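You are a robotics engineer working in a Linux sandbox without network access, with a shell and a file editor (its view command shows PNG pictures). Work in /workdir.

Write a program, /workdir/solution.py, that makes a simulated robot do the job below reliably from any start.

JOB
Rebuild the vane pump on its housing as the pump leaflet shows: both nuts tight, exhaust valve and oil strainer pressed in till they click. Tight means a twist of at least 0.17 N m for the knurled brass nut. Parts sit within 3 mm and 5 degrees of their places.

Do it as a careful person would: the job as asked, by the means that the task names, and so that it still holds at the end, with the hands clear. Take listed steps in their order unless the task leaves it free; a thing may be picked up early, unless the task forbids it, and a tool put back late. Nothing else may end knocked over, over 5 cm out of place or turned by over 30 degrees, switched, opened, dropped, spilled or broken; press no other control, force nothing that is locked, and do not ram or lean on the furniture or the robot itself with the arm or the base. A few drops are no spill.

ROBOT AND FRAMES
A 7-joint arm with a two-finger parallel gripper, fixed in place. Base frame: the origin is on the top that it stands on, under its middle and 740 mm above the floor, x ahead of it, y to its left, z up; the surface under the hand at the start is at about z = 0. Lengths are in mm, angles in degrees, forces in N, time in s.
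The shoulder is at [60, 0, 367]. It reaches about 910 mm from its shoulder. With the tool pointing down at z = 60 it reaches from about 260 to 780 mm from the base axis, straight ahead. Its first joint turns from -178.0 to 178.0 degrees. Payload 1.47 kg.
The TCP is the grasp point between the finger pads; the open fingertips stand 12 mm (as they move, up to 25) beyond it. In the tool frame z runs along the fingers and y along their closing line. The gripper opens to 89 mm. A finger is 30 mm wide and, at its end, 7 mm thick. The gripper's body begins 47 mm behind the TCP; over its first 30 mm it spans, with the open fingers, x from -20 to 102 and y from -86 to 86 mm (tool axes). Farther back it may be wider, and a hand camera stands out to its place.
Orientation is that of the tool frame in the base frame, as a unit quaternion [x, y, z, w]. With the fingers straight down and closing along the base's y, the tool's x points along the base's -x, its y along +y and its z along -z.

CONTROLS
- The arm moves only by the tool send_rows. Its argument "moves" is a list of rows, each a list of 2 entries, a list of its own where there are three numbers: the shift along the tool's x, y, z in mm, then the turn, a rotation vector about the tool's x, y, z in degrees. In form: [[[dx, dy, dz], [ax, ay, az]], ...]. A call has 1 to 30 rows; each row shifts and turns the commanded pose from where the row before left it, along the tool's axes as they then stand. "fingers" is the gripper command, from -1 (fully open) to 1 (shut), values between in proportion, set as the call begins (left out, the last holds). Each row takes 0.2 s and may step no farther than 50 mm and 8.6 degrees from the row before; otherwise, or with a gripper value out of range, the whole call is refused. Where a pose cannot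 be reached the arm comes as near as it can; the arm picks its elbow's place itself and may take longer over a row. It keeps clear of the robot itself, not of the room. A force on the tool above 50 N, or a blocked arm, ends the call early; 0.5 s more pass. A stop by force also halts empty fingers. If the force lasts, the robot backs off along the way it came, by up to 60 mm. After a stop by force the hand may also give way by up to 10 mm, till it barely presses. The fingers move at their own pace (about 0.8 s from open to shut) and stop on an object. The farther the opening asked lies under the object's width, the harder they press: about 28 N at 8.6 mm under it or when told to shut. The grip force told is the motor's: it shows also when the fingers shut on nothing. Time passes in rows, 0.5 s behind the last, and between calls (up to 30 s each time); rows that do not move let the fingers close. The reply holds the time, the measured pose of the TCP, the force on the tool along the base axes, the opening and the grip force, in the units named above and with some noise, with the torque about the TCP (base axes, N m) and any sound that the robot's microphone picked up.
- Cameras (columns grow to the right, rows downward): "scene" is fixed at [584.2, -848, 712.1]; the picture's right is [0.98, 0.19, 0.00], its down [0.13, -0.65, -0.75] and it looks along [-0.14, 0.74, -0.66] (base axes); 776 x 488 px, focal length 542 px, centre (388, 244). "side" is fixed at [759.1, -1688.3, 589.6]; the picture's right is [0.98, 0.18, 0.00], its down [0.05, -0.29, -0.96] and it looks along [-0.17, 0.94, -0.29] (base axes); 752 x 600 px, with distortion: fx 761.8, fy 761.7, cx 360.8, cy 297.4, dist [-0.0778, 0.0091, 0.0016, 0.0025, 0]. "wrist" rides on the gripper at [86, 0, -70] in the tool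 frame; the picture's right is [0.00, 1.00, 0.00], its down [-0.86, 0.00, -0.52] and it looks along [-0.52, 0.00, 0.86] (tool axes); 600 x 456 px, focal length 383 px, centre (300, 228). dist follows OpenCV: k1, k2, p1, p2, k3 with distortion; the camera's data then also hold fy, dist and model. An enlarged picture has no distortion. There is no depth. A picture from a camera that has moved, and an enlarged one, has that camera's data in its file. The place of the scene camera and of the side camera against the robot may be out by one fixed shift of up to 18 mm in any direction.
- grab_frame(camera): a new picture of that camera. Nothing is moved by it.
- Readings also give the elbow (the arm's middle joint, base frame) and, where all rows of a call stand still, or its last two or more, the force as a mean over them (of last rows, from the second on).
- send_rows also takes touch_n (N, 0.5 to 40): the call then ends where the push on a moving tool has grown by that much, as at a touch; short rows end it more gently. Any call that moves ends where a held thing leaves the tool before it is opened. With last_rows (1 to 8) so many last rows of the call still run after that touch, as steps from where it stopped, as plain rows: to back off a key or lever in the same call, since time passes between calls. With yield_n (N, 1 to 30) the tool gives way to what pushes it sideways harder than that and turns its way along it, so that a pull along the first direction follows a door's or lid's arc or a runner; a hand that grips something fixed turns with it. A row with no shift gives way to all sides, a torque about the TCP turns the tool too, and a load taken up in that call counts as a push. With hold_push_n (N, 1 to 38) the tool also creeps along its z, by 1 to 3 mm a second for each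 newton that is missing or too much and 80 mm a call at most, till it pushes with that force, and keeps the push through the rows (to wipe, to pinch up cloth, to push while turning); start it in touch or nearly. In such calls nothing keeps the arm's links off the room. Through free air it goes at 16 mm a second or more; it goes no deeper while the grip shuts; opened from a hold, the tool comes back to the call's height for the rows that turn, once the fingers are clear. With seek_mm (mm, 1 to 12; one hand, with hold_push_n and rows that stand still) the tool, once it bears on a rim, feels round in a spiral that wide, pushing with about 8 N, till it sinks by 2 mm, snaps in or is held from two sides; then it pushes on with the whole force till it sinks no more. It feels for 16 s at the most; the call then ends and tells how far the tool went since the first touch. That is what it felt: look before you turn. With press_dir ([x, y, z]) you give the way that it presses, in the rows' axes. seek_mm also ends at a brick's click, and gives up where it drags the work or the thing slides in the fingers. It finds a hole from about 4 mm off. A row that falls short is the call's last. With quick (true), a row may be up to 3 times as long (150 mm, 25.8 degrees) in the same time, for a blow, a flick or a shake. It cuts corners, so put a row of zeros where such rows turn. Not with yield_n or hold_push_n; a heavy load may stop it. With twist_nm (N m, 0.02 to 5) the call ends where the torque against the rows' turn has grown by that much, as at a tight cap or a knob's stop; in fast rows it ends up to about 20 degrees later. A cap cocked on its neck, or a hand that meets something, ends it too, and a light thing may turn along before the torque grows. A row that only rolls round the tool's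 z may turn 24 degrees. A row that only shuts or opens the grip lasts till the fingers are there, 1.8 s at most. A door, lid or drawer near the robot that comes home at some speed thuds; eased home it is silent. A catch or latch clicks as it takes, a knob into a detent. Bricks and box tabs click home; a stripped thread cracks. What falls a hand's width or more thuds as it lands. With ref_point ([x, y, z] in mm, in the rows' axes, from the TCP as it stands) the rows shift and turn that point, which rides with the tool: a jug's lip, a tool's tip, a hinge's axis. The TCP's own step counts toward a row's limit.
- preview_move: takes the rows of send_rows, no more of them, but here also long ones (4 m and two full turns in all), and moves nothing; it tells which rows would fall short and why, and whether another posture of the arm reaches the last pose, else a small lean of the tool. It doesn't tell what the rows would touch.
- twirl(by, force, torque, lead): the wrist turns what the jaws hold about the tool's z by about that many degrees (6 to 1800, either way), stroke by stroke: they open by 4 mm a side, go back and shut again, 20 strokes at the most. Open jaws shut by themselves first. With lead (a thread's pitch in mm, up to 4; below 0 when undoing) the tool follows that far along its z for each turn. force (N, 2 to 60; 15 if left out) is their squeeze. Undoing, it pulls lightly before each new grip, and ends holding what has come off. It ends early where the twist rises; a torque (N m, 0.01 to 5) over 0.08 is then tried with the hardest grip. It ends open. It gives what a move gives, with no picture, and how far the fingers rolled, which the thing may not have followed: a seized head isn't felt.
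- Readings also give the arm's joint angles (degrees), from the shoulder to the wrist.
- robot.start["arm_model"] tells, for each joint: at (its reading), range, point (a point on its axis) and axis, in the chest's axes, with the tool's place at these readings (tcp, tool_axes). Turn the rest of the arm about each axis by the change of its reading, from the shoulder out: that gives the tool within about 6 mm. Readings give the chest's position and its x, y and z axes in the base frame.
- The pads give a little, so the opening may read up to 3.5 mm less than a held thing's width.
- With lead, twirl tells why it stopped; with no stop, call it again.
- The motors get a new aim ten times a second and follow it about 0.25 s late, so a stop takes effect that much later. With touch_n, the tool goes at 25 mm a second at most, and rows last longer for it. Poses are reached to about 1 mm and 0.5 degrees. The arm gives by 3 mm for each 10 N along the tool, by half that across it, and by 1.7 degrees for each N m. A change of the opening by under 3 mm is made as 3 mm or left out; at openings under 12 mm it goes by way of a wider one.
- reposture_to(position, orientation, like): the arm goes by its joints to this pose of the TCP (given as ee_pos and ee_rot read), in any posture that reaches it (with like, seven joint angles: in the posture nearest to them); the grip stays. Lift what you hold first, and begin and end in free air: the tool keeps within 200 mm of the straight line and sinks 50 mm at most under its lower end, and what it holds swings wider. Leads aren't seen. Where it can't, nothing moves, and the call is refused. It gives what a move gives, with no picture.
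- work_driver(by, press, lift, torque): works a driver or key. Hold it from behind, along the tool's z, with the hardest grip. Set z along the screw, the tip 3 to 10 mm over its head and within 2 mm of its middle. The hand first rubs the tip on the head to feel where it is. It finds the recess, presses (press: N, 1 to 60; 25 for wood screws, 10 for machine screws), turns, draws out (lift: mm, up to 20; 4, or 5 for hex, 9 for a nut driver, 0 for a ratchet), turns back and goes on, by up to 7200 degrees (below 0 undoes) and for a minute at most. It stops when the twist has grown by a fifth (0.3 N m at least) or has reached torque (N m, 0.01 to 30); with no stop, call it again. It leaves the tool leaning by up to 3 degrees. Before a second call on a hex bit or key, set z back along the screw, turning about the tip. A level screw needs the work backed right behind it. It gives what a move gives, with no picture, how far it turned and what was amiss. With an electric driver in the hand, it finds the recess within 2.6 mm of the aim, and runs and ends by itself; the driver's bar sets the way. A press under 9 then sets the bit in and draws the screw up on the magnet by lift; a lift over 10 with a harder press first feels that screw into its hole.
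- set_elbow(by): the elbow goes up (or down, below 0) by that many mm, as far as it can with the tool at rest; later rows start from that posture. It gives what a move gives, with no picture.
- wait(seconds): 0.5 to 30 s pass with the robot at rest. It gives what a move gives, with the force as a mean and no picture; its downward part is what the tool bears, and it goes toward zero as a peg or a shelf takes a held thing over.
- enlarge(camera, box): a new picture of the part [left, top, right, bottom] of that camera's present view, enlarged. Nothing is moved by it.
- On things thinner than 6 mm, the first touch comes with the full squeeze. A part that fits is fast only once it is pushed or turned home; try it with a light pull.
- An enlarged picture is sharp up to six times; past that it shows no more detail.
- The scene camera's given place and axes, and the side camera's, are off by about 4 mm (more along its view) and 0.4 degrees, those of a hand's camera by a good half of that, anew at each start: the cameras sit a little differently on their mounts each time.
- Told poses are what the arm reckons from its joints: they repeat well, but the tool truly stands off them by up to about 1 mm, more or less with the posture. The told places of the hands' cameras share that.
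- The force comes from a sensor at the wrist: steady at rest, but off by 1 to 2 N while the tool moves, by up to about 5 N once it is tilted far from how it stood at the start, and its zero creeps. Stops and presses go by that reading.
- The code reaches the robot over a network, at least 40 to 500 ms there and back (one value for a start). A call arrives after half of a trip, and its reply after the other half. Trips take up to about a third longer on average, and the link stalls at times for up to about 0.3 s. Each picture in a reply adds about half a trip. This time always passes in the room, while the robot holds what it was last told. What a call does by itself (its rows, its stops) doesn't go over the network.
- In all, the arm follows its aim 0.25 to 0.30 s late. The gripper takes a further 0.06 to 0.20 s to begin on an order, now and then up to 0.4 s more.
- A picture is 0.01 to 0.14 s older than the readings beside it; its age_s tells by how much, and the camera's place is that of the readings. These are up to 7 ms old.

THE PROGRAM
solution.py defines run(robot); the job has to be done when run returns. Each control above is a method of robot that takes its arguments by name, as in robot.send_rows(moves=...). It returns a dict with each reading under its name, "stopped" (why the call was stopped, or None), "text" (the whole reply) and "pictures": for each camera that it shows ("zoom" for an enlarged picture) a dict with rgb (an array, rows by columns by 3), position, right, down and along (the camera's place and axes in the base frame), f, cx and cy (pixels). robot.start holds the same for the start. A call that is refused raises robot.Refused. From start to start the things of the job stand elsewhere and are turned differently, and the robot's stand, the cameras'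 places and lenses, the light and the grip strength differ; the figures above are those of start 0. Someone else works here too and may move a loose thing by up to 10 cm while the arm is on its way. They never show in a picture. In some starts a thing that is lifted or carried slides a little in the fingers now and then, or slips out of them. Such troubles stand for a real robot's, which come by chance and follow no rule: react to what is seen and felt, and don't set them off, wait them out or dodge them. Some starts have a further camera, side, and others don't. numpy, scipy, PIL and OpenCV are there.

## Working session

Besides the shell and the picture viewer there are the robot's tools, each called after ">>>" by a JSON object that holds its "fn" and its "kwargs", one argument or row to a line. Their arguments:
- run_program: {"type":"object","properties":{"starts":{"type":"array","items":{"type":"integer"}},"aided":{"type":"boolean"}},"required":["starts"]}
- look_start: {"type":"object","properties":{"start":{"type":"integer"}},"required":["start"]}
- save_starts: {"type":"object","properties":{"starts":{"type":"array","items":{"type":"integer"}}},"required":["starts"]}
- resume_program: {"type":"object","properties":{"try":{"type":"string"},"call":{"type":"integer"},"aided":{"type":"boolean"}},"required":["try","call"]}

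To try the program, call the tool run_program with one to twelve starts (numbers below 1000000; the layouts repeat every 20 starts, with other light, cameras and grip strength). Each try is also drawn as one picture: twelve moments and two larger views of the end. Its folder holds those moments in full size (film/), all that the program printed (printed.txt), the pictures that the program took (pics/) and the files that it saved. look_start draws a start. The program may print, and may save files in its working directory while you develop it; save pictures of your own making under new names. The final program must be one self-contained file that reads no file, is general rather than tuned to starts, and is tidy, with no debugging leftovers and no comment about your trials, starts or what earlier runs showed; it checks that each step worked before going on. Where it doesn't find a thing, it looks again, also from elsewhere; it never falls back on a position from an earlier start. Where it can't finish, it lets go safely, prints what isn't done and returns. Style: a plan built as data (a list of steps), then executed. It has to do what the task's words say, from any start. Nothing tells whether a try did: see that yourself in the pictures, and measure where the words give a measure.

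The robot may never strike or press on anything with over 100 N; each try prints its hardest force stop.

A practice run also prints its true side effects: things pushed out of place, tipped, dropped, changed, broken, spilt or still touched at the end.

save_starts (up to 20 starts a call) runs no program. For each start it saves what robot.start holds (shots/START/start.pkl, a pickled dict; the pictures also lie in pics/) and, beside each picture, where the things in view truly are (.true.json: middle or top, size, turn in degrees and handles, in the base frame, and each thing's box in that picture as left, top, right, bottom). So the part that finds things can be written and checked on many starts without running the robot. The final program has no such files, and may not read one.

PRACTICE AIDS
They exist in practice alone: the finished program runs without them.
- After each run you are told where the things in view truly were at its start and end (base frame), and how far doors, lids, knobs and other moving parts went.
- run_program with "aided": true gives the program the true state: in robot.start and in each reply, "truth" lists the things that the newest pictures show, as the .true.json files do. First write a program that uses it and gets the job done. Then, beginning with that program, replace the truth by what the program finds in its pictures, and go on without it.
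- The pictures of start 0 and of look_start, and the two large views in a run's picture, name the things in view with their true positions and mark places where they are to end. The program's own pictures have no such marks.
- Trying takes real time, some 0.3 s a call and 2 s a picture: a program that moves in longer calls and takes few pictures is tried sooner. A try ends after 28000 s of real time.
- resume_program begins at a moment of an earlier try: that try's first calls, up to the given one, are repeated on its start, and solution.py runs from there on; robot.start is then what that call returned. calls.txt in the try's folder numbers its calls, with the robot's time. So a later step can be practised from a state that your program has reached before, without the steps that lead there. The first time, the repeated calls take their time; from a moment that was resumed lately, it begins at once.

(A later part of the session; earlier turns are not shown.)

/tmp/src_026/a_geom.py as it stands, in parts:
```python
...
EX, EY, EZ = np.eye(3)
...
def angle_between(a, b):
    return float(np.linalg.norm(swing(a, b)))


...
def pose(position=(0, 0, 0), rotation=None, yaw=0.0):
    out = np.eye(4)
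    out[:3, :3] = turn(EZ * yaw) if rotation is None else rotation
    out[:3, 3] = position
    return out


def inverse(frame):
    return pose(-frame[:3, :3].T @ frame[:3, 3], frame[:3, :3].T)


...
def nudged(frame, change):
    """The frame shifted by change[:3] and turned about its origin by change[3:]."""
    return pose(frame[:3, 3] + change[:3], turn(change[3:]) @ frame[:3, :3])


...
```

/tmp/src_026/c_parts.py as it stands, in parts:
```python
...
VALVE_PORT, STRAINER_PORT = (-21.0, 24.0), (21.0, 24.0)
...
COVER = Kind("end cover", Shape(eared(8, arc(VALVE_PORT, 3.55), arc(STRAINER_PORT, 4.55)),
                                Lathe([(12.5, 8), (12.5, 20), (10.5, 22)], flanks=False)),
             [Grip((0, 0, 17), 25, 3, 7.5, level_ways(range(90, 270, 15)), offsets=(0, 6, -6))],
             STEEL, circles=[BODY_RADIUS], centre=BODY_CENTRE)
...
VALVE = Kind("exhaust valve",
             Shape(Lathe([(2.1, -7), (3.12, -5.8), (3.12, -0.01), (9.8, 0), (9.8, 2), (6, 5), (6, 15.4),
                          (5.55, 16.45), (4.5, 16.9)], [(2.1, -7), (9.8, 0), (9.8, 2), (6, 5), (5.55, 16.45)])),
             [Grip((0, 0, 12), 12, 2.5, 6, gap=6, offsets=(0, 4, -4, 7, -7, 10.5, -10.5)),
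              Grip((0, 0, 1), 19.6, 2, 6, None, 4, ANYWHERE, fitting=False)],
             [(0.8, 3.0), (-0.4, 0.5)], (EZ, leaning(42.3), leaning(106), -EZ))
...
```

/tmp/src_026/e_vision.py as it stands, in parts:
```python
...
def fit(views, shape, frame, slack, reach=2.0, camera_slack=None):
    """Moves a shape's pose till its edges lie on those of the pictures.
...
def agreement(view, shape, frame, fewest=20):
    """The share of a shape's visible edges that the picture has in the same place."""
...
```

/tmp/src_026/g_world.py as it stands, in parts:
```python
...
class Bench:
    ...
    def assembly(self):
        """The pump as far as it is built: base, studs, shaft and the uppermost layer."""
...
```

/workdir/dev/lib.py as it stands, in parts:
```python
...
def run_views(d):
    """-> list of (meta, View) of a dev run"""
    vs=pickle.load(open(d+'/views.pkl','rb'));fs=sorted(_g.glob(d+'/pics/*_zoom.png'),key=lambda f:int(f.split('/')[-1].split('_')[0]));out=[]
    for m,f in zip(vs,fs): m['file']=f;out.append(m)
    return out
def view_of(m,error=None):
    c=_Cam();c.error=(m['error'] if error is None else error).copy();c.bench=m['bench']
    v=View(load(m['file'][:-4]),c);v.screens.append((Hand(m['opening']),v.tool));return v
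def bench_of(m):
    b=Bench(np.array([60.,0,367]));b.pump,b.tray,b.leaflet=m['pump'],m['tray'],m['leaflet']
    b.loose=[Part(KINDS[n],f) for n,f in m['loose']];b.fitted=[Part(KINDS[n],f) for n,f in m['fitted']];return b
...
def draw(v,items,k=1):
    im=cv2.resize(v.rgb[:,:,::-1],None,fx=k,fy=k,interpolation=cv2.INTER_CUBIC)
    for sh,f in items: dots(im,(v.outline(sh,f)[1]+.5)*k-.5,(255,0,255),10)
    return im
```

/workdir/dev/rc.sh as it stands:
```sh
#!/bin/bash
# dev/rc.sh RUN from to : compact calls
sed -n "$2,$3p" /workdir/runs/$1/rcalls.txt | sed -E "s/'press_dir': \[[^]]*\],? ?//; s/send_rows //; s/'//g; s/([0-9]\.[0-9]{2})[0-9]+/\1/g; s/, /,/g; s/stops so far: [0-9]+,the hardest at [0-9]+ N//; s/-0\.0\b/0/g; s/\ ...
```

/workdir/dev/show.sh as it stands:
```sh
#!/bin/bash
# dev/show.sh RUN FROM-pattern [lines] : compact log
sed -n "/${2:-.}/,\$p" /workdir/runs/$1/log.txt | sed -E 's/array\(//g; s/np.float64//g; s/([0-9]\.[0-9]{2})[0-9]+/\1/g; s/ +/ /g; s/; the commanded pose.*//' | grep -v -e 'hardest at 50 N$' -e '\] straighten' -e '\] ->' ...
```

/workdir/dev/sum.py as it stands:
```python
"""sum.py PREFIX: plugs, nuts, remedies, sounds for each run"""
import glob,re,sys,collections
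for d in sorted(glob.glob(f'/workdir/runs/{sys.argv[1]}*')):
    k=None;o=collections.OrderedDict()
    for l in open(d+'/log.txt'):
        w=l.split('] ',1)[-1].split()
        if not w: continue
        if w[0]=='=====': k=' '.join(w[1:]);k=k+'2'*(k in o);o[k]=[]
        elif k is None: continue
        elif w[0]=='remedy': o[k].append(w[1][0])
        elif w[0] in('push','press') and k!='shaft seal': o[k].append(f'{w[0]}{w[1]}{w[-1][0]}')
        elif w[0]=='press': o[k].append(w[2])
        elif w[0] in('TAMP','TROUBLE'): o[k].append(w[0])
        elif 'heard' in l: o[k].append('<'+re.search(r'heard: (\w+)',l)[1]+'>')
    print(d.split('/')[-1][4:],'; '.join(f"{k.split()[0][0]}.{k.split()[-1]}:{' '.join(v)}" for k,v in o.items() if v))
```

>>> {"fn": "run_program", "kwargs": {
  "starts": [58,60,61,63,64,65,68,69,70,74,76,77]
}}

```text
start 58: the program ran to its end; ended at 1844 s after 825 calls; force stops 0; side effects: none; picture: runs/026_start58/film.png
truly, at the start (base frame, mm): orange shaft seal middle [429.0, -230.0, 23.0], turned -47.0 degrees; tall slotted rotor middle [194.0, -193.0, 13.0], turned 112.0 degrees; tall stator ring middle [233.0, -6.0, 13.0], turned 141.0 degrees; tall brown vane middle [462.0, -179.0, 25.0], turned 43.0 degrees; tall brown vane middle [489.0, -208.0, 25.0], turned 43.0 degrees; short slotted rotor middle [351.0, 268.0, 8.0], turned -83.0 degrees; short stator ring middle [313.0, 103.0, 8.0], turned -128.0 degrees; short green vane middle [361.0, -268.0, 8.0], turned -107.0 degrees; short green vane middle [255.0, -163.0, 8.0], turned 171.0 degrees; flat middle plate middle [715.0, -205.0, 15.0], turned -45.0 degrees; black end cover middle [541.0, -94.0, 11.0], turned -52.0 degrees; small steel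 washer middle [477.0, -281.0, 21.0], turned -47.0 degrees; small steel washer middle [518.0, -325.0, 21.0], turned -47.0 degrees; knurled brass nut middle [232.0, -130.0, 8.0], turned 54.0 degrees; knurled brass nut middle [406.0, 25.0, 8.0], turned -106.0 degrees; red exhaust valve middle [334.0, -211.0, 8.0], turned 111.0 degrees
truly, at the end (base frame, mm): orange shaft seal middle [361.0, -78.0, 31.0], turned -31.0 degrees; tall slotted rotor middle [360.0, -77.0, 47.0], turned 135.0 degrees; tall stator ring middle [363.0, -75.0, 47.0], turned -45.0 degrees; tall brown vane middle [345.0, -63.0, 47.0], turned -45.0 degrees; tall brown vane middle [375.0, -92.0, 47.0], turned 135.0 degrees; short slotted rotor middle [360.0, -78.0, 74.0], turned 135.0 degrees; short stator ring middle [364.0, -75.0, 74.0], turned -45.0 degrees; short green vane middle [347.0, -64.0, 74.0], turned -45.0 degrees; short green vane middle [374.0, -92.0, 74.0], turned -45.0 degrees; flat middle plate middle [363.0, -75.0, 63.0], turned -45.0 degrees; black end cover middle [363.0, -75.0, 93.0], turned -45.0 degrees; small steel washer middle [386.0, -123.0, 91.0], turned -47.0 degrees; small steel washer middle [316.0, -53.0, 91.0], turned -37.0 degrees; knurled brass nut middle [386.0, -123.0, 99.0], turned 54.0 degrees; knurled brass nut middle [315.0, -52.0, 99.0], turned -170.0 degrees; red exhaust valve middle [362.0, -45.0, 95.0], turned -98.0 degrees
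Trying again: there is no clear way for the arm.
Trying again: the brown vane has left the fingers.
Trying again: the brown vane is not where it was seen.
Trying again: the fingers did not close on the brown vane as they should.
The pump is rebuilt.

start 60: the program ran to its end; ended at 1316 s after 573 calls; force stops 0; side effects: none; picture: runs/026_start60/film.png
truly, at the start (base frame, mm): orange shaft seal middle [443.0, -197.0, 23.0], turned -50.0 degrees; tall slotted rotor middle [300.0, 172.0, 13.0], turned -122.0 degrees; tall stator ring middle [220.0, 25.0, 13.0], turned 148.0 degrees; tall brown vane middle [478.0, -148.0, 25.0], turned 40.0 degrees; tall brown vane middle [504.0, -179.0, 25.0], turned 40.0 degrees; short slotted rotor middle [330.0, 316.0, 8.0], turned 71.0 degrees; short stator ring middle [370.0, 63.0, 8.0], turned -129.0 degrees; short green vane middle [491.0, -58.0, 8.0], turned -149.0 degrees; short green vane middle [384.0, -281.0, 8.0], turned 27.0 degrees; flat middle plate middle [712.0, -230.0, 15.0], turned -19.0 degrees; black end cover middle [576.0, -99.0, 11.0], turned -44.0 degrees; small steel washer middle [488.0, -251.0, 21.0], turned -50.0 degrees; small steel washer middle [526.0, -297.0, 21.0], turned -50.0 degrees; knurled brass nut middle [297.0, -210.0, 8.0], turned -155.0 degrees; knurled brass nut middle [259.0, -119.0, 8.0], turned 91.0 degrees; red exhaust valve middle [587.0, -446.0, 9.0], turned -155.0 degrees
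truly, at the end (base frame, mm): orange shaft seal middle [361.0, -78.0, 31.0], turned -57.0 degrees; tall slotted rotor middle [361.0, -78.0, 47.0], turned 135.0 degrees; tall stator ring middle [364.0, -75.0, 47.0], turned -45.0 degrees; tall brown vane middle [375.0, -92.0, 47.0], turned -45.0 degrees; tall brown vane middle [347.0, -64.0, 47.0], turned -46.0 degrees; short slotted rotor middle [361.0, -78.0, 74.0], turned -45.0 degrees; short stator ring middle [364.0, -75.0, 74.0], turned -45.0 degrees; short green vane middle [347.0, -63.0, 74.0], turned 135.0 degrees; short green vane middle [375.0, -92.0, 74.0], turned -45.0 degrees; flat middle plate middle [364.0, -75.0, 63.0], turned -45.0 degrees; black end cover middle [364.0, -75.0, 93.0], turned -45.0 degrees; small steel washer middle [316.0, -52.0, 91.0], turned -31.0 degrees; small steel washer middle [386.0, -123.0, 91.0], turned -43.0 degrees; knurled brass nut middle [315.0, -52.0, 99.0], turned -139.0 degrees; knurled brass nut middle [386.0, -123.0, 99.0], turned 153.0 degrees; red exhaust valve middle [363.0, -46.0, 95.0], turned -134.0 degrees
Trying again: the arm stopped short (stopped in row 8: the held thing left the tool; the commanded pose is now the measured one).
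Trying again: the short rotor has left the fingers.
Trying again: the arm stopped short (stopped in row 6: the held thing left the tool; the commanded pose is now the measured one).
Trying again: the arm stopped short (stopped in row 6: the held thing left the tool; the commanded pose is now the measured one).
The pump is rebuilt.

start 61: the program ran to its end; ended at 1227 s after 511 calls; force stops 0; side effects: none; picture: runs/026_start61/film.png
truly, at the start (base frame, mm): orange shaft seal middle [496.0, -218.0, 23.0], turned -49.0 degrees; tall slotted rotor middle [219.0, 7.0, 13.0], turned -55.0 degrees; tall stator ring middle [259.0, -169.0, 13.0], turned -60.0 degrees; tall brown vane middle [531.0, -168.0, 25.0], turned 41.0 degrees; tall brown vane middle [557.0, -199.0, 25.0], turned 41.0 degrees; short slotted rotor middle [156.0, 216.0, 8.0], turned 20.0 degrees; short stator ring middle [365.0, 153.0, 8.0], turned -69.0 degrees; short green vane middle [414.0, -135.0, 16.0], turned -130.0 degrees; short green vane middle [487.0, -322.0, 8.0], turned -111.0 degrees; flat middle plate middle [727.0, -216.0, 15.0], turned -62.0 degrees; black end cover middle [628.0, -90.0, 11.0], turned -48.0 degrees; small steel washer middle [542.0, -271.0, 21.0], turned -49.0 degrees; small steel washer middle [581.0, -316.0, 21.0], turned -49.0 degrees; knurled brass nut middle [508.0, -23.0, 8.0], turned 0.0 degrees; knurled brass nut middle [484.0, 88.0, 8.0], turned -176.0 degrees; red exhaust valve middle [444.0, -434.0, 9.0], turned -152.0 degrees
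truly, at the end (base frame, mm): orange shaft seal middle [432.0, -78.0, 31.0], turned -52.0 degrees; tall slotted rotor middle [431.0, -78.0, 47.0], turned -45.0 degrees; tall stator ring middle [434.0, -75.0, 47.0], turned -45.0 degrees; tall brown vane middle [417.0, -63.0, 47.0], turned -45.0 degrees; tall brown vane middle [446.0, -92.0, 47.0], turned 135.0 degrees; short slotted rotor middle [432.0, -77.0, 74.0], turned 135.0 degrees; short stator ring middle [434.0, -75.0, 74.0], turned -45.0 degrees; short green vane middle [417.0, -63.0, 74.0], turned 135.0 degrees; short green vane middle [446.0, -92.0, 74.0], turned -45.0 degrees; flat middle plate middle [434.0, -75.0, 63.0], turned -45.0 degrees; black end cover middle [434.0, -76.0, 93.0], turned -45.0 degrees; small steel washer middle [387.0, -52.0, 91.0], turned -40.0 degrees; small steel washer middle [457.0, -123.0, 91.0], turned -42.0 degrees; knurled brass nut middle [386.0, -52.0, 99.0], turned -60.0 degrees; knurled brass nut middle [457.0, -123.0, 99.0], turned 168.0 degrees; red exhaust valve middle [434.0, -47.0, 95.0], turned 99.0 degrees
Trying again: the fingers met something beside the short rotor.
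The pump is rebuilt.

start 63: the program ran to its end; ended at 1528 s after 540 calls; force stops 0; side effects: none; picture: runs/026_start63/film.png
truly, at the start (base frame, mm): orange shaft seal middle [489.0, -235.0, 23.0], turned -61.0 degrees; tall slotted rotor middle [181.0, 72.0, 13.0], turned 110.0 degrees; tall stator ring middle [267.0, -111.0, 13.0], turned -160.0 degrees; tall brown vane middle [532.0, -193.0, 25.0], turned 29.0 degrees; tall brown vane middle [552.0, -228.0, 25.0], turned 29.0 degrees; short slotted rotor middle [328.0, 274.0, 8.0], turned -40.0 degrees; short stator ring middle [390.0, 142.0, 8.0], turned -58.0 degrees; short green vane middle [360.0, -193.0, 8.0], turned -22.0 degrees; short green vane middle [530.0, 31.0, 8.0], turned -6.0 degrees; flat middle plate middle [731.0, -202.0, 15.0], turned -33.0 degrees; black end cover middle [627.0, -92.0, 11.0], turned -34.0 degrees; small steel washer middle [523.0, -296.0, 21.0], turned -61.0 degrees; small steel washer middle [553.0, -348.0, 21.0], turned -61.0 degrees; knurled brass nut middle [376.0, 24.0, 8.0], turned -48.0 degrees; knurled brass nut middle [475.0, 73.0, 8.0], turned -31.0 degrees; red exhaust valve middle [341.0, -3.0, 9.0], turned 103.0 degrees
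truly, at the end (base frame, mm): orange shaft seal middle [432.0, -78.0, 31.0], turned -45.0 degrees; tall slotted rotor middle [431.0, -78.0, 47.0], turned 135.0 degrees; tall stator ring middle [434.0, -75.0, 47.0], turned -45.0 degrees; tall brown vane middle [446.0, -92.0, 47.0], turned -45.0 degrees; tall brown vane middle [417.0, -63.0, 47.0], turned -44.0 degrees; short slotted rotor middle [431.0, -78.0, 74.0], turned -44.0 degrees; short stator ring middle [434.0, -75.0, 74.0], turned -45.0 degrees; short green vane middle [445.0, -92.0, 74.0], turned -44.0 degrees; short green vane middle [416.0, -65.0, 74.0], turned -44.0 degrees; flat middle plate middle [435.0, -75.0, 63.0], turned -45.0 degrees; black end cover middle [434.0, -75.0, 93.0], turned -45.0 degrees; small steel washer middle [386.0, -52.0, 91.0], turned -40.0 degrees; small steel washer middle [457.0, -123.0, 91.0], turned -31.0 degrees; knurled brass nut middle [386.0, -52.0, 99.0], turned -142.0 degrees; knurled brass nut middle [457.0, -123.0, 99.0], turned -61.0 degrees; red exhaust valve middle [433.0, -46.0, 95.0], turned 52.0 degrees
Trying again: the arm stopped short (stopped in row 8: the held thing left the tool; the commanded pose is now the measured one).
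The pump is rebuilt.

start 64: the program ran to its end; ended at 1383 s after 564 calls; force stops 0; side effects: none; picture: runs/026_start64/film.png
truly, at the start (base frame, mm): orange shaft seal middle [484.0, -302.0, 23.0], turned -53.0 degrees; tall slotted rotor middle [182.0, 154.0, 13.0], turned -146.0 degrees; tall stator ring middle [283.0, 276.0, 13.0], turned 138.0 degrees; tall brown vane middle [521.0, -255.0, 25.0], turned 37.0 degrees; tall brown vane middle [545.0, -287.0, 25.0], turned 37.0 degrees; short slotted rotor middle [252.0, -118.0, 8.0], turned 149.0 degrees; short stator ring middle [267.0, 43.0, 8.0], turned 51.0 degrees; short green vane middle [705.0, -134.0, 8.0], turned 45.0 degrees; short green vane middle [347.0, -141.0, 16.0], turned 106.0 degrees; flat middle plate middle [687.0, -268.0, 15.0], turned -52.0 degrees; black end cover middle [574.0, -129.0, 11.0], turned -53.0 degrees; small steel washer middle [526.0, -358.0, 21.0], turned -53.0 degrees; small steel washer middle [562.0, -406.0, 21.0], turned -53.0 degrees; knurled brass nut middle [159.0, -109.0, 8.0], turned 63.0 degrees; knurled brass nut middle [502.0, -61.0, 8.0], turned 153.0 degrees; red exhaust valve middle [774.0, -123.0, 8.0], turned -45.0 degrees
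truly, at the end (base frame, mm): orange shaft seal middle [397.0, -113.0, 31.0], turned -37.0 degrees; tall slotted rotor middle [396.0, -113.0, 47.0], turned 133.0 degrees; tall stator ring middle [398.0, -111.0, 47.0], turned -45.0 degrees; tall brown vane middle [382.0, -97.0, 47.0], turned -46.0 degrees; tall brown vane middle [410.0, -128.0, 47.0], turned -47.0 degrees; short slotted rotor middle [396.0, -114.0, 74.0], turned 135.0 degrees; short stator ring middle [398.0, -110.0, 74.0], turned -45.0 degrees; short green vane middle [382.0, -99.0, 74.0], turned -45.0 degrees; short green vane middle [411.0, -128.0, 74.0], turned -45.0 degrees; flat middle plate middle [398.0, -111.0, 63.0], turned -45.0 degrees; black end cover middle [399.0, -111.0, 93.0], turned -45.0 degrees; small steel washer middle [351.0, -87.0, 91.0], turned -36.0 degrees; small steel washer middle [421.0, -158.0, 91.0], turned -46.0 degrees; knurled brass nut middle [351.0, -88.0, 99.0], turned 32.0 degrees; knurled brass nut middle [421.0, -158.0, 99.0], turned 139.0 degrees; red exhaust valve middle [398.0, -82.0, 95.0], turned 96.0 degrees
Trying again: the end cover has left the fingers.
The pump is rebuilt.

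start 65: the program ran to its end; ended at 1367 s after 555 calls; force stops 0; side effects: none; picture: runs/026_start65/film.png
truly, at the start (base frame, mm): orange shaft seal middle [489.0, -218.0, 23.0], turned -48.0 degrees; tall slotted rotor middle [223.0, 220.0, 13.0], turned -134.0 degrees; tall stator ring middle [223.0, -2.0, 13.0], turned -157.0 degrees; tall brown vane middle [522.0, -168.0, 25.0], turned 42.0 degrees; tall brown vane middle [549.0, -198.0, 25.0], turned 42.0 degrees; short slotted rotor middle [299.0, -144.0, 8.0], turned -116.0 degrees; short stator ring middle [385.0, 70.0, 8.0], turned 38.0 degrees; short green vane middle [509.0, 25.0, 8.0], turned -69.0 degrees; short green vane middle [414.0, -9.0, 16.0], turned 114.0 degrees; flat middle plate middle [735.0, -220.0, 15.0], turned -45.0 degrees; black end cover middle [627.0, -127.0, 11.0], turned -49.0 degrees; small steel washer middle [537.0, -270.0, 21.0], turned -48.0 degrees; small steel washer middle [577.0, -314.0, 21.0], turned -48.0 degrees; knurled brass nut middle [440.0, -296.0, 8.0], turned -53.0 degrees; knurled brass nut middle [521.0, -33.0, 8.0], turned -62.0 degrees; red exhaust valve middle [845.0, -71.0, 8.0], turned -179.0 degrees
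truly, at the end (base frame, mm): orange shaft seal middle [432.0, -78.0, 31.0], turned -62.0 degrees; tall slotted rotor middle [432.0, -77.0, 47.0], turned 135.0 degrees; tall stator ring middle [434.0, -75.0, 47.0], turned -45.0 degrees; tall brown vane middle [446.0, -92.0, 47.0], turned -46.0 degrees; tall brown vane middle [417.0, -63.0, 47.0], turned -45.0 degrees; short slotted rotor middle [431.0, -78.0, 74.0], turned 135.0 degrees; short stator ring middle [434.0, -75.0, 74.0], turned -45.0 degrees; short green vane middle [446.0, -92.0, 74.0], turned -45.0 degrees; flat middle plate middle [434.0, -75.0, 63.0], turned -45.0 degrees; black end cover middle [435.0, -75.0, 93.0], turned -45.0 degrees; small steel washer middle [387.0, -52.0, 91.0], turned -42.0 degrees; small steel washer middle [456.0, -123.0, 91.0], turned -42.0 degrees; knurled brass nut middle [457.0, -123.0, 99.0], turned -35.0 degrees; knurled brass nut middle [386.0, -52.0, 99.0], turned -118.0 degrees; red exhaust valve middle [434.0, -46.0, 95.0], turned -83.0 degrees; white oil strainer middle [464.0, -76.0, 99.0], turned 0.0 degrees
Trying again: the fingers did not close on the short rotor as they should.
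The pump is rebuilt.

start 68: the program ran to its end; ended at 1255 s after 550 calls; force stops 0; side effects: none; picture: runs/026_start68/film.png
truly, at the start (base frame, mm): orange shaft seal middle [542.0, 191.0, 23.0], turned 0.0 degrees; tall slotted rotor middle [184.0, 377.0, 13.0], turned 83.0 degrees; tall stator ring middle [278.0, 188.0, 13.0], turned 136.0 degrees; tall brown vane middle [527.0, 248.0, 25.0], turned 90.0 degrees; tall brown vane middle [567.0, 249.0, 25.0], turned 90.0 degrees; short slotted rotor middle [46.0, 274.0, 8.0], turned 149.0 degrees; short stator ring middle [316.0, 350.0, 8.0], turned 19.0 degrees; short green vane middle [481.0, 21.0, 8.0], turned 124.0 degrees; short green vane middle [484.0, 318.0, 8.0], turned -53.0 degrees; flat middle plate middle [770.0, 364.0, 15.0], turned -28.0 degrees; black end cover middle [579.0, 380.0, 11.0], turned 10.0 degrees; small steel washer middle [612.0, 191.0, 21.0], turned 0.0 degrees; small steel washer middle [672.0, 191.0, 21.0], turned 0.0 degrees; knurled brass nut middle [468.0, 49.0, 8.0], turned 77.0 degrees; knurled brass nut middle [465.0, 155.0, 8.0], turned 43.0 degrees; red exhaust valve middle [641.0, 6.0, 8.0], turned 13.0 degrees
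truly, at the end (base frame, mm): orange shaft seal middle [410.0, 250.0, 31.0], turned -10.0 degrees; tall slotted rotor middle [410.0, 250.0, 47.0], turned 0.0 degrees; tall stator ring middle [410.0, 254.0, 47.0], turned 0.0 degrees; tall brown vane middle [389.0, 250.0, 47.0], turned 0.0 degrees; tall brown vane middle [431.0, 250.0, 47.0], turned -1.0 degrees; short slotted rotor middle [410.0, 250.0, 74.0], turned 0.0 degrees; short stator ring middle [410.0, 254.0, 74.0], turned 0.0 degrees; short green vane middle [389.0, 250.0, 74.0], turned 0.0 degrees; short green vane middle [430.0, 250.0, 74.0], turned -180.0 degrees; flat middle plate middle [410.0, 253.0, 63.0], turned 0.0 degrees; black end cover middle [410.0, 254.0, 93.0], turned 0.0 degrees; small steel washer middle [461.0, 236.0, 91.0], turned -1.0 degrees; small steel washer middle [360.0, 236.0, 91.0], turned 16.0 degrees; knurled brass nut middle [460.0, 236.0, 99.0], turned -88.0 degrees; knurled brass nut middle [360.0, 236.0, 99.0], turned 16.0 degrees; red exhaust valve middle [389.0, 274.0, 95.0], turned 146.0 degrees
Trying again: the tall ring is not where it was seen.
Trying again: the middle plate has left the fingers.
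The pump is rebuilt.

start 69: the program ran to its end; ended at 1324 s after 561 calls; force stops 0; side effects: none; picture: runs/026_start69/film.png
truly, at the start (base frame, mm): orange shaft seal middle [518.0, -245.0, 23.0], turned -43.0 degrees; tall slotted rotor middle [277.0, 128.0, 13.0], turned -137.0 degrees; tall stator ring middle [226.0, -38.0, 13.0], turned -36.0 degrees; tall brown vane middle [547.0, -193.0, 25.0], turned 47.0 degrees; tall brown vane middle [576.0, -220.0, 25.0], turned 47.0 degrees; short slotted rotor middle [370.0, 242.0, 8.0], turned 95.0 degrees; short stator ring middle [449.0, 59.0, 8.0], turned 0.0 degrees; short green vane middle [497.0, -40.0, 8.0], turned -48.0 degrees; short green vane middle [763.0, -129.0, 8.0], turned 177.0 degrees; flat middle plate middle [731.0, -226.0, 15.0], turned -56.0 degrees; black end cover middle [621.0, -82.0, 11.0], turned -38.0 degrees; small steel washer middle [570.0, -293.0, 21.0], turned -43.0 degrees; small steel washer middle [614.0, -334.0, 21.0], turned -43.0 degrees; knurled brass nut middle [303.0, -132.0, 8.0], turned -23.0 degrees; knurled brass nut middle [567.0, 24.0, 8.0], turned 126.0 degrees; red exhaust valve middle [388.0, -295.0, 8.0], turned -26.0 degrees
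truly, at the end (base frame, mm): orange shaft seal middle [432.0, -78.0, 31.0], turned -29.0 degrees; tall slotted rotor middle [431.0, -78.0, 47.0], turned 133.0 degrees; tall stator ring middle [434.0, -75.0, 47.0], turned -45.0 degrees; tall brown vane middle [446.0, -93.0, 47.0], turned 133.0 degrees; tall brown vane middle [417.0, -63.0, 47.0], turned -45.0 degrees; short slotted rotor middle [431.0, -78.0, 74.0], turned -44.0 degrees; short stator ring middle [434.0, -75.0, 74.0], turned -45.0 degrees; short green vane middle [445.0, -91.0, 74.0], turned -43.0 degrees; short green vane middle [417.0, -64.0, 74.0], turned 135.0 degrees; flat middle plate middle [434.0, -75.0, 63.0], turned -45.0 degrees; black end cover middle [435.0, -75.0, 93.0], turned -45.0 degrees; small steel washer middle [386.0, -53.0, 91.0], turned -40.0 degrees; small steel washer middle [457.0, -123.0, 91.0], turned -43.0 degrees; knurled brass nut middle [457.0, -123.0, 99.0], turned -11.0 degrees; knurled brass nut middle [386.0, -52.0, 99.0], turned -140.0 degrees; red exhaust valve middle [434.0, -45.0, 96.0], turned 135.0 degrees
Trying again: the exhaust valve has left the fingers.
Giving up: the exhaust valve could not be fitted.
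Not done: exhaust valve.

start 70: the program ran to its end; ended at 1351 s after 506 calls; force stops 0; side effects: none; picture: runs/026_start70/film.png
truly, at the start (base frame, mm): orange shaft seal middle [490.0, -222.0, 23.0], turned -46.0 degrees; tall slotted rotor middle [299.0, 16.0, 13.0], turned 12.0 degrees; tall stator ring middle [329.0, -252.0, 13.0], turned 9.0 degrees; tall brown vane middle [521.0, -171.0, 25.0], turned 44.0 degrees; tall brown vane middle [549.0, -200.0, 25.0], turned 44.0 degrees; short slotted rotor middle [287.0, 259.0, 8.0], turned 56.0 degrees; short stator ring middle [363.0, 126.0, 8.0], turned -40.0 degrees; short green vane middle [450.0, 81.0, 8.0], turned 34.0 degrees; short green vane middle [743.0, -342.0, 8.0], turned 135.0 degrees; flat middle plate middle [765.0, -259.0, 15.0], turned -29.0 degrees; black end cover middle [637.0, -116.0, 11.0], turned -44.0 degrees; small steel washer middle [538.0, -273.0, 21.0], turned -46.0 degrees; small steel washer middle [580.0, -316.0, 21.0], turned -46.0 degrees; knurled brass nut middle [525.0, -28.0, 8.0], turned 70.0 degrees; knurled brass nut middle [401.0, -166.0, 8.0], turned 51.0 degrees; red exhaust valve middle [470.0, -430.0, 8.0], turned -90.0 degrees
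truly, at the end (base frame, mm): orange shaft seal middle [432.0, -78.0, 31.0], turned -31.0 degrees; tall slotted rotor middle [432.0, -78.0, 47.0], turned -45.0 degrees; tall stator ring middle [435.0, -75.0, 47.0], turned -45.0 degrees; tall brown vane middle [417.0, -63.0, 47.0], turned -45.0 degrees; tall brown vane middle [446.0, -92.0, 47.0], turned -44.0 degrees; short slotted rotor middle [432.0, -78.0, 74.0], turned -46.0 degrees; short stator ring middle [434.0, -75.0, 74.0], turned -45.0 degrees; short green vane middle [418.0, -63.0, 74.0], turned 136.0 degrees; short green vane middle [445.0, -92.0, 74.0], turned 134.0 degrees; flat middle plate middle [434.0, -75.0, 63.0], turned -45.0 degrees; black end cover middle [434.0, -75.0, 93.0], turned -45.0 degrees; small steel washer middle [387.0, -52.0, 91.0], turned -44.0 degrees; small steel washer middle [456.0, -123.0, 91.0], turned -46.0 degrees; knurled brass nut middle [386.0, -52.0, 99.0], turned 36.0 degrees; knurled brass nut middle [457.0, -123.0, 99.0], turned 155.0 degrees; red exhaust valve middle [434.0, -46.0, 95.0], turned 100.0 degrees
The pump is rebuilt.

start 74: the program ran to its end; ended at 1405 s after 615 calls; force stops 0; side effects: none; picture: runs/026_start74/film.png
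truly, at the start (base frame, mm): orange shaft seal middle [519.0, -208.0, 23.0], turned -49.0 degrees; tall slotted rotor middle [213.0, 82.0, 13.0], turned 5.0 degrees; tall stator ring middle [233.0, -73.0, 13.0], turned 63.0 degrees; tall brown vane middle [553.0, -159.0, 25.0], turned 41.0 degrees; tall brown vane middle [579.0, -189.0, 25.0], turned 41.0 degrees; short slotted rotor middle [358.0, 290.0, 8.0], turned 132.0 degrees; short stator ring middle [352.0, 113.0, 8.0], turned -36.0 degrees; short green vane middle [494.0, -317.0, 8.0], turned 118.0 degrees; short green vane middle [426.0, -258.0, 8.0], turned 115.0 degrees; flat middle plate middle [780.0, -223.0, 15.0], turned -52.0 degrees; black end cover middle [648.0, -111.0, 11.0], turned -38.0 degrees; small steel washer middle [564.0, -261.0, 21.0], turned -49.0 degrees; small steel washer middle [604.0, -306.0, 21.0], turned -49.0 degrees; knurled brass nut middle [511.0, 34.0, 8.0], turned -120.0 degrees; knurled brass nut middle [343.0, 2.0, 8.0], turned -58.0 degrees; red exhaust valve middle [741.0, -439.0, 9.0], turned 91.0 degrees
truly, at the end (base frame, mm): orange shaft seal middle [432.0, -78.0, 31.0], turned -33.0 degrees; tall slotted rotor middle [432.0, -78.0, 47.0], turned -44.0 degrees; tall stator ring middle [434.0, -76.0, 47.0], turned -45.0 degrees; tall brown vane middle [446.0, -92.0, 47.0], turned -44.0 degrees; tall brown vane middle [417.0, -63.0, 47.0], turned -43.0 degrees; short slotted rotor middle [431.0, -78.0, 74.0], turned -45.0 degrees; short stator ring middle [434.0, -75.0, 74.0], turned -45.0 degrees; short green vane middle [418.0, -65.0, 74.0], turned 135.0 degrees; short green vane middle [445.0, -92.0, 74.0], turned 134.0 degrees; flat middle plate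 middle [434.0, -75.0, 63.0], turned -45.0 degrees; black end cover middle [434.0, -75.0, 93.0], turned -45.0 degrees; small steel washer middle [457.0, -123.0, 91.0], turned -37.0 degrees; small steel washer middle [386.0, -52.0, 91.0], turned -36.0 degrees; knurled brass nut middle [386.0, -52.0, 99.0], turned -152.0 degrees; knurled brass nut middle [457.0, -123.0, 99.0], turned -172.0 degrees; red exhaust valve middle [434.0, -46.0, 95.0], turned -81.0 degrees
Trying again: the arm stopped short (stopped in row 8: the held thing left the tool; the commanded pose is now the measured one).
The pump is rebuilt.

start 76: the program ran to its end; ended at 1380 s after 580 calls; force stops 0; side effects: none; picture: runs/026_start76/film.png
truly, at the start (base frame, mm): orange shaft seal middle [509.0, -233.0, 23.0], turned -44.0 degrees; tall slotted rotor middle [169.0, 107.0, 13.0], turned -124.0 degrees; tall stator ring middle [240.0, 7.0, 13.0], turned 141.0 degrees; tall brown vane middle [539.0, -181.0, 25.0], turned 46.0 degrees; tall brown vane middle [568.0, -209.0, 25.0], turned 46.0 degrees; short slotted rotor middle [346.0, 335.0, 8.0], turned 12.0 degrees; short stator ring middle [319.0, 122.0, 8.0], turned 128.0 degrees; short green vane middle [551.0, -43.0, 8.0], turned -47.0 degrees; short green vane middle [493.0, -327.0, 8.0], turned -75.0 degrees; flat middle plate middle [772.0, -225.0, 15.0], turned -49.0 degrees; black end cover middle [634.0, -115.0, 11.0], turned -37.0 degrees; small steel washer middle [560.0, -282.0, 21.0], turned -44.0 degrees; small steel washer middle [603.0, -323.0, 21.0], turned -44.0 degrees; knurled brass nut middle [350.0, 7.0, 8.0], turned 137.0 degrees; knurled brass nut middle [563.0, 6.0, 8.0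], turned -147.0 degrees; red exhaust valve middle [304.0, -170.0, 9.0], turned -148.0 degrees
truly, at the end (base frame, mm): orange shaft seal middle [432.0, -78.0, 31.0], turned -29.0 degrees; tall slotted rotor middle [432.0, -78.0, 47.0], turned -44.0 degrees; tall stator ring middle [434.0, -75.0, 47.0], turned -45.0 degrees; tall brown vane middle [446.0, -92.0, 47.0], turned 135.0 degrees; tall brown vane middle [417.0, -64.0, 47.0], turned -45.0 degrees; short slotted rotor middle [431.0, -78.0, 74.0], turned -45.0 degrees; short stator ring middle [434.0, -75.0, 74.0], turned -45.0 degrees; short green vane middle [446.0, -92.0, 74.0], turned -46.0 degrees; short green vane middle [417.0, -64.0, 74.0], turned -45.0 degrees; flat middle plate middle [434.0, -76.0, 63.0], turned -45.0 degrees; black end cover middle [434.0, -75.0, 93.0], turned -45.0 degrees; small steel washer middle [457.0, -123.0, 91.0], turned -44.0 degrees; small steel washer middle [387.0, -52.0, 91.0], turned -44.0 degrees; knurled brass nut middle [457.0, -123.0, 99.0], turned -17.0 degrees; knurled brass nut middle [386.0, -52.0, 99.0], turned -55.0 degrees; red exhaust valve middle [434.0, -46.0, 95.0], turned 62.0 degrees
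Trying again: the arm stopped short (stopped in row 7: the held thing left the tool; the commanded pose is now the measured one).
Trying again: the arm stopped short (stopped in row 7: the held thing left the tool; the commanded pose is now the measured one).
The pump is rebuilt.

start 77: the program ran to its end; ended at 1439 s after 655 calls; force stops 0; side effects: none; picture: runs/026_start77/film.png
truly, at the start (base frame, mm): orange shaft seal middle [188.0, -555.0, 23.0], turned -90.0 degrees; tall slotted rotor middle [115.0, -402.0, 13.0], turned 39.0 degrees; tall stator ring middle [243.0, -266.0, 13.0], turned 4.0 degrees; tall brown vane middle [246.0, -540.0, 25.0], turned 0.0 degrees; tall brown vane middle [246.0, -580.0, 25.0], turned 0.0 degrees; short slotted rotor middle [375.0, -210.0, 8.0], turned 14.0 degrees; short stator ring middle [270.0, -134.0, 8.0], turned -107.0 degrees; short green vane middle [284.0, -453.0, 16.0], turned 60.0 degrees; short green vane middle [237.0, -498.0, 3.0], turned 10.0 degrees; flat middle plate middle [373.0, -723.0, 15.0], turned -85.0 degrees; black end cover middle [348.0, -581.0, 11.0], turned -89.0 degrees; small steel washer middle [188.0, -625.0, 21.0], turned -90.0 degrees; small steel washer middle [187.0, -685.0, 21.0], turned -90.0 degrees; knurled brass nut middle [112.0, -504.0, 8.0], turned -101.0 degrees; knurled brass nut middle [400.0, -375.0, 8.0], turned -115.0 degrees; red exhaust valve middle [392.0, -472.0, 9.0], turned -103.0 degrees
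truly, at the end (base frame, mm): orange shaft seal middle [250.0, -410.0, 31.0], turned -84.0 degrees; tall slotted rotor middle [250.0, -410.0, 47.0], turned 90.0 degrees; tall stator ring middle [254.0, -410.0, 47.0], turned -90.0 degrees; tall brown vane middle [250.0, -389.0, 47.0], turned -90.0 degrees; tall brown vane middle [250.0, -430.0, 47.0], turned -92.0 degrees; short slotted rotor middle [250.0, -410.0, 74.0], turned -90.0 degrees; short stator ring middle [254.0, -410.0, 74.0], turned -90.0 degrees; short green vane middle [250.0, -389.0, 74.0], turned 91.0 degrees; short green vane middle [251.0, -429.0, 74.0], turned -90.0 degrees; flat middle plate middle [254.0, -410.0, 63.0], turned -90.0 degrees; black end cover middle [254.0, -410.0, 93.0], turned -90.0 degrees; small steel washer middle [237.0, -460.0, 91.0], turned -104.0 degrees; small steel washer middle [237.0, -360.0, 91.0], turned -75.0 degrees; knurled brass nut middle [236.0, -460.0, 99.0], turned -89.0 degrees; knurled brass nut middle [236.0, -360.0, 99.0], turned -128.0 degrees; red exhaust valve middle [275.0, -389.0, 95.0], turned 38.0 degrees
Trying again: the fingers did not close on the green vane as they should.
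Trying again: the exhaust valve has left the fingers.
The pump is rebuilt.
```

```bash
cd /workdir; python3 dev/sum.py 026 | sed -E 's/.*(start[0-9]+).*(o.strainer.*)/\1 \2/' | cut -c1-250; W=170 dev/show.sh 026_start69 "===== exhaust" 75 | grep -v -e worm -e bear -e "\] pump"
```

```text
start58 o.strainer:push1.13F <snap> press114.69T; e.valve:w <snap> push-0.05T
start60 o.strainer:<snap> push-1.28T; e.valve:w m w <snap> push0.11T
start61 o.strainer:w <snap> push-0.76T; e.valve:w <snap> push0.38T
start63 o.strainer:push-2.16F <snap> press114.05T; e.valve:w <snap> push0.53T
start64 o.strainer:push-1.01F <snap> press113.96T; e.valve:w <snap> push-0.35T
start65 o.strainer:push-2.03F <snap> press114.31T; e.valve:w <snap> push-0.31T
start68 o.strainer:<snap> push0.59T; e.valve:w <snap> push-0.7T
start69 o.strainer:<snap> push-1.31T; e.valve:<thud> TROUBLE w m w s <snap> push0.06T
start70 o.strainer:push-2.13F <snap> press114.8T; e.valve:<snap> push-0.67T
start74 o.strainer:w <snap> push-0.07T; e.valve:w m w s <snap> push-1.14T
start76 o.strainer:<snap> push-0.65T; e.valve:w <snap> push-0.62T
start77 o.strainer:w <snap> push-1.0T; e.valve:TROUBLE w <snap> push-0.9T
[433 1107s] ===== exhaust valve
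[433 1107s] fetch False
[437 1114s] verify exhaust valve [ 387.1 -295.53 8.64] 2 0.0 0.95 True
[437 1114s] saw exhaust valve [ 387.1 -295.53 8.64] 2 0.0 1.95
[438 1114s] restage 2 [1]
[440 1120s] grasp exhaust valve 19.6 [-11. 0. 18.99] pick 64.0 -175.99 place 0.3 -60.0
[441 1120s] hover [ 387.57 -295.49 8.64] [0.47 0.04 0. ] 0.92
[444 1128s] gripped 18.4 23.6 [ 0.1 -0.2 -0.3] err [-0.43 -0.16 -0.52]
[448 1136s] held [0.1 0.05 0.03] [ 0. 0.02 -0.14] 0.77
[448 1136s] slid? [-0.28 -0.03 0.52] [-0.03 1.11 0.24] 0.92
[450 1143s] lower [-0.38 0.06 1.57] [ 0.1 -0.1 0.5] False
[455 1149s] saw exhaust valve [ 312.21 -331.16 10.26] 1 0.0 0.82
[458 1154s] verify exhaust valve [ 312.38 -331.25 10.32] 1 0.0 0.83 True
[458 1154s] saw exhaust valve [ 312.38 -331.25 10.32] 1 0.0 1.83
[461 1162s] grasp exhaust valve 12 [ 0. 0. 18.92] pick 40.0 -60.24 place 2.3 -89.95
[462 1162s] hover [ 312.11 -331.03 10.32] [-0.27 0.22 -0. ] 0.84
[465 1170s] gripped 11.2 25.4 [-0.1 -0.2 0.2] err [ 0.56 -0.06 0.91]
[468 1175s] > send_rows heard: thud | stopped in row 8: the held thing left the tool
[468 1175s] TROUBLE the exhaust valve has left the fingers
[470 1178s] sight 0 [ 0. 0. 0. 0. 0. -0.] 0.0 0.0
[470 1178s] sight 4.6 [ 0. 0. 0. 0. 0. -0.] 0.0 0.0
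[473 1182s] sight 0 [ 0.79 -0.08 -0. 0. 0. 0. ] 0.09 0.0
[473 1182s] sight 4.6 [0.04 0.18 0. 0. 0. 0. ] 0.05 0.0
[477 1190s] sight 0 [ 0.12 -0.29 0.01 0. 0. -0. ] 0.07 0.0
[477 1190s] sight 4.6 [-0.56 -0.43 0.01 0. 0. -0. ] 0.07 0.0
[477 1190s] sight 2 [ 0.19 0.67 -0.01 0. 0. -0. ] 0.09 0.0
[477 1190s] sight 4 [-0.18 -0.24 0.01 0. 0. 0. ] 0.04 0.0
[477 1190s] sight 6 [-0.47 -0.01 -0. 0. 0. -0. ] 0.05 0.0
[477 1190s] fetch True
[480 1194s] saw exhaust valve [ 347.5 -233.69 8.64] 2 0.0 0.77
[484 1200s] verify exhaust valve [ 347.05 -232.5 8.64] 2 0.0 0.8 True
[484 1200s] saw exhaust valve [ 347.05 -232.5 8.64] 2 0.0 1.8
[485 1200s] restage 2 [1]
[488 1209s] grasp exhaust valve 19.6 [-11. 0. 18.99] pick 64.0 83.79 place 0.3 -40.0
[489 1209s] hover [ 347.41 -232.69 8.64] [ 0.36 -0.19 0. ] 0.91
[492 1216s] gripped 18.8 20.9 [0.8 0. 1.3] err [0.09 0.31 0.29]
[496 1225s] held [-0.33 0.03 -0.01] [-0. 0.01 0.22] 0.77
[496 1225s] slid? [-0.43 0.04 0.14] [-0. 0.6 0.57] 0.78
[498 1231s] lower [ 0.28 -0.03 2.85] [ 0.4 -0.1 0.5] True
[503 1236s] saw exhaust valve [ 384. -300.27 10.26] 1 0.0 0.83
[507 1243s] verify exhaust valve [ 384.02 -300.26 10.27] 1 0.0 0.82 True
[507 1243s] saw exhaust valve [ 384.02 -300.26 10.27] 1 0.0 1.82
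[511 1252s] grasp exhaust valve 12 [ 0. 0. 18.92] pick 40.0 -40.5 place 2.3 -89.95
[512 1252s] hover [ 384.23 -299.92 10.27] [ 0.2 0.35 -0. ] 0.84
[515 1260s] gripped 11.2 25.0 [ 0. 0. -0.2] err [ 0.27 -0.44 0.05]
[520 1268s] held [-0.32 0.01 0.01] [ 0. -0. -0.] 0.74
[520 1268s] slid? [-0.24 0. 0.22] [ 0. -5.1 0. ] 0.95
[522 1273s] lower [ 0.04 -0.31 5.6 ] [-0.4 0.3 0.6] True
[530 1282s] remedy work_in 9.11 [-1.9 0.7 14.3]
[532 1283s] held [ 0.57 -0.06 0.15] [-0. 0. -0.] 0.28
[532 1283s] slid? [-0.23 -0.05 2.95] [0. 2.52 0.03] 0.9
[532 1283s] remedy measure_hold 6.16 [ 0.1 0.3 -0.1]
```

```bash
cd /workdir && W=170 dev/show.sh 026_start69 "remedy measure_hold 6.16" 50 | grep -v -e worm -e bear | head -34; W=200 dev/rc.sh 026_start69 548 561
```

```text
[532 1283s] remedy measure_hold 6.16 [ 0.1 0.3 -0.1]
[541 1293s] remedy work_in 6.16 [-0.3 0.6 13.3]
[543 1305s] remedy seek 4.36 [ 0.8 -1. 1.5]
[543 1305s] down -0.24 [-0.7 3.29 2.7 ] [ 0.8 -1. 1.5]
[546 1310s] > send_rows heard: snap
[546 1310s] push 0.06 [-2.2 -0.5 10.5] 11.6 True
[551 1316s] pump [ 0.68 -0.14 0.71] 0.12 0.66
[551 1316s] sight 0 [-1.59 1.33 0.08 0. 0. 0. ] 0.62 1.0
[551 1316s] pump [ 0.68 -0.15 0.72] 0.13 0.67
[551 1316s] sight 4.6 [-0.15 -0.25 -0.05 0. 0. -0. ] 0.76 1.0
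[552 1316s] pump [ 0.62 -0.13 0.72] 0.15 0.66
[552 1316s] sight 0 [-1.62 1.36 0.09 0. 0. 0. ] 0.63 1.0
[552 1316s] pump [ 0.62 -0.13 0.72] 0.15 0.66
[552 1316s] sight 4.6 [-0.13 -0.24 -0.05 0. 0. -0. ] 0.8 1.0
[553 1316s] pump [ 0.67 -0.14 0.73] 0.14 0.67
[553 1316s] sight 0 [-1.61 1.32 0.08 0. 0. 0. ] 0.62 1.0
[553 1316s] pump [ 0.68 -0.15 0.74] 0.14 0.66
[553 1316s] sight 4.6 [-0.16 -0.29 -0.05 0. 0. -0. ] 0.74 1.0
[554 1316s] pump [ 0.68 -0.14 0.74] 0.16 0.67
[554 1316s] sight 0 [-1.6 1.32 0.08 0. 0. 0. ] 0.62 1.0
[554 1316s] pump [ 0.68 -0.15 0.75] 0.16 0.67
[554 1316s] sight 4.6 [-0.15 -0.29 -0.05 0. 0. -0. ] 0.75 1.0
[555 1316s] pump [ 0.64 -0.14 0.69] 0.14 0.66
[555 1316s] sight 0 [-1.57 1.33 0.08 0. 0. 0. ] 0.61 1.0
[555 1316s] pump [ 0.64 -0.14 0.69] 0.14 0.66
[555 1316s] sight 4.6 [-0.15 -0.26 -0.05 0. 0. -0. ] 0.77 1.0
[556 1316s] pump [ 0.64 -0.13 0.7 ] 0.15 0.67
[556 1316s] sight 0 [-1.61 1.34 0.08 0. 0. 0. ] 0.62 1.0
[556 1316s] pump [ 0.65 -0.13 0.7 ] 0.15 0.67
[556 1316s] sight 4.6 [-0.14 -0.28 -0.05 0. 0. -0. ] 0.77 1.0
[557 1316s] pump [ 0.65 -0.12 0.7 ] 0.15 0.67
[557 1316s] sight 0 [-1.57 1.31 0.08 0. 0. 0. ] 0.61 1.0
[557 1316s] pump [ 0.65 -0.12 0.7 ] 0.15 0.66
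[557 1316s] sight 4.6 [-0.13 -0.29 -0.05 0. 0. -0. ] 0.75 1.0
548 {rows: 3,sum: [0.3,-0.9,0.8,0,0,0]} [434,-43.1,124.5] [-0.1,-0.7,2.6] [0.04,-0.01,-0.01] 11.6 25.4 [-39.1,8.3,31.6,148.6,-18.3,24.6,98.9] 
549 {fingers: 0.46,rows: 6,sum: [0,0,0,0,0,0]} [433.1,-42.9,124.4] [0.1,-0.3,-0.5] [0.04,0,-0.01] 24.3 0.1 [-39.1,8.2,31.6,148.8,-18.3,24.5,98.9] 
550 {rows: 6,sum: [2.2,-0.4,-37.4,0,0,0]} [433.4,-42.6,161] [0.3,-0.2,-0.6] [0.03,0.05,-0.02] 24.3 0 [-39.8,0.2,34.3,148.6,-6.5,30.6,90.1] 
551 enlarge {camera: wrist,box: [158,128,440,342]} 
552 enlarge {camera: wrist,box: [158,127,440,342]} 
553 enlarge {camera: wrist,box: [158,128,440,342]} 
554 enlarge {camera: wrist,box: [158,128,440,342]} 
555 enlarge {camera: wrist,box: [158,128,440,342]} 
556 enlarge {camera: wrist,box: [158,128,440,342]} 
557 enlarge {camera: wrist,box: [158,128,440,342]} 
558 enlarge {camera: wrist,box: [158,128,440,342]} 
559 enlarge {camera: wrist,box: [158,128,440,342]} 
560 enlarge {camera: wrist,box: [158,128,440,342]} 
561 {rows: 5,sum: [2.3,-0.3,-38.7,0,0,0]} [433.2,-43.6,200] [0.1,-0.5,-0.7] [0.05,0.01,-0.01] 24.3 0.2 [-38.4,-7.2,33.5,147.2,1.2,38.1,83.9] 
```

```bash
cd /workdir && cat > /tmp/dbg.py <<'E'
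exec(open('/workdir/dev/lib.py').read())
ims=[]
for d in sorted(_g.glob('/workdir/runs/02[56]_*')):
    vs=run_views(d);m=vs[-1]
    if len(m['fitted'])<16: continue
    b=bench_of(m);v=view_of(m);A=b.assembly();P=fit([v],A,b.pump,(0.7,0.7,0.3,0,0,0.2),1.8)
    cover=[p for p in b.fitted if p.kind is COVER][0];C=fit([v],COVER.shape,P@inverse(b.pump)@cover.frame,(1,1,.3,0,0,.5),1.5)
    o=[]
    for K,port in((VALVE,VALVE_PORT),):
        S=C@pose((*port,8));basis=np.diag((.15,.15,1.5,6,6,0))
        fs=[fit([v],K.shape,nudged(S,(0,0,h,a,c,0)),basis,1.5) for h in(0,2,4) for a,c in((0,0),(4,0),(-4,0),(0,4),(0,-4))]
        F=max(fs,key=lambda F:agreement(v,K.shape,F));print(d[-11:],(F-S)[:3,3],'tilt',round(angle_between(EZ,F[:3,2]),1),round(agreement(v,K.shape,F),2),round(agreement(v,COVER.shape,C),2))
    if d[-2:] in('69','70'): ims.append(draw(v,[(K.shape,S)],1))
cv2.imwrite('/workdir/v/m.png',np.hstack(ims))
E
OMP_NUM_THREADS=1 python3 /tmp/dbg.py
```

```text
025_start39 [-0.04 -0.07  1.05] tilt 3.7 0.84 0.36
025_start42 [-0.01 -0.03  1.32] tilt 3.3 0.86 0.38
025_start46 [ 0.03 -0.07  0.96] tilt 2.9 0.87 0.36
025_start47 [ 0.1  -0.23  1.33] tilt 3.1 0.81 0.39
025_start52 [-0.15 -0.15  2.09] tilt 4.7 0.88 0.39
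025_start53 [ 0.02 -0.04  0.96] tilt 5.3 0.86 0.43
025_start57 [-0.   -0.16  1.92] tilt 2.9 0.81 0.4
026_start58 [-0.05 -0.05  1.57] tilt 3.6 0.88 0.37
026_start60 [ 0.01 -0.01  0.85] tilt 4.6 0.88 0.38
026_start61 [ 0.29 -0.12  1.25] tilt 4.3 0.81 0.41
026_start63 [-0.03  0.02  0.03] tilt 0.5 0.85 0.44
026_start64 [-0.02 -0.07  0.92] tilt 2.9 0.85 0.43
026_start65 [-0.03  0.02  0.92] tilt 5.6 0.89 0.36
026_start68 [0.14 0.15 0.55] tilt 1.8 0.81 0.41
026_start69 [-0.07  0.13  2.81] tilt 2.8 0.86 0.4
026_start70 [ 0.09 -0.07  0.97] tilt 2.3 0.81 0.41
026_start74 [-0.04 -0.08  1.2 ] tilt 4.7 0.87 0.41
026_start76 [ 0.12 -0.07  1.42] tilt 2.5 0.82 0.4
026_start77 [-0.01  0.02  0.8 ] tilt 3.6 0.85 0.46
```

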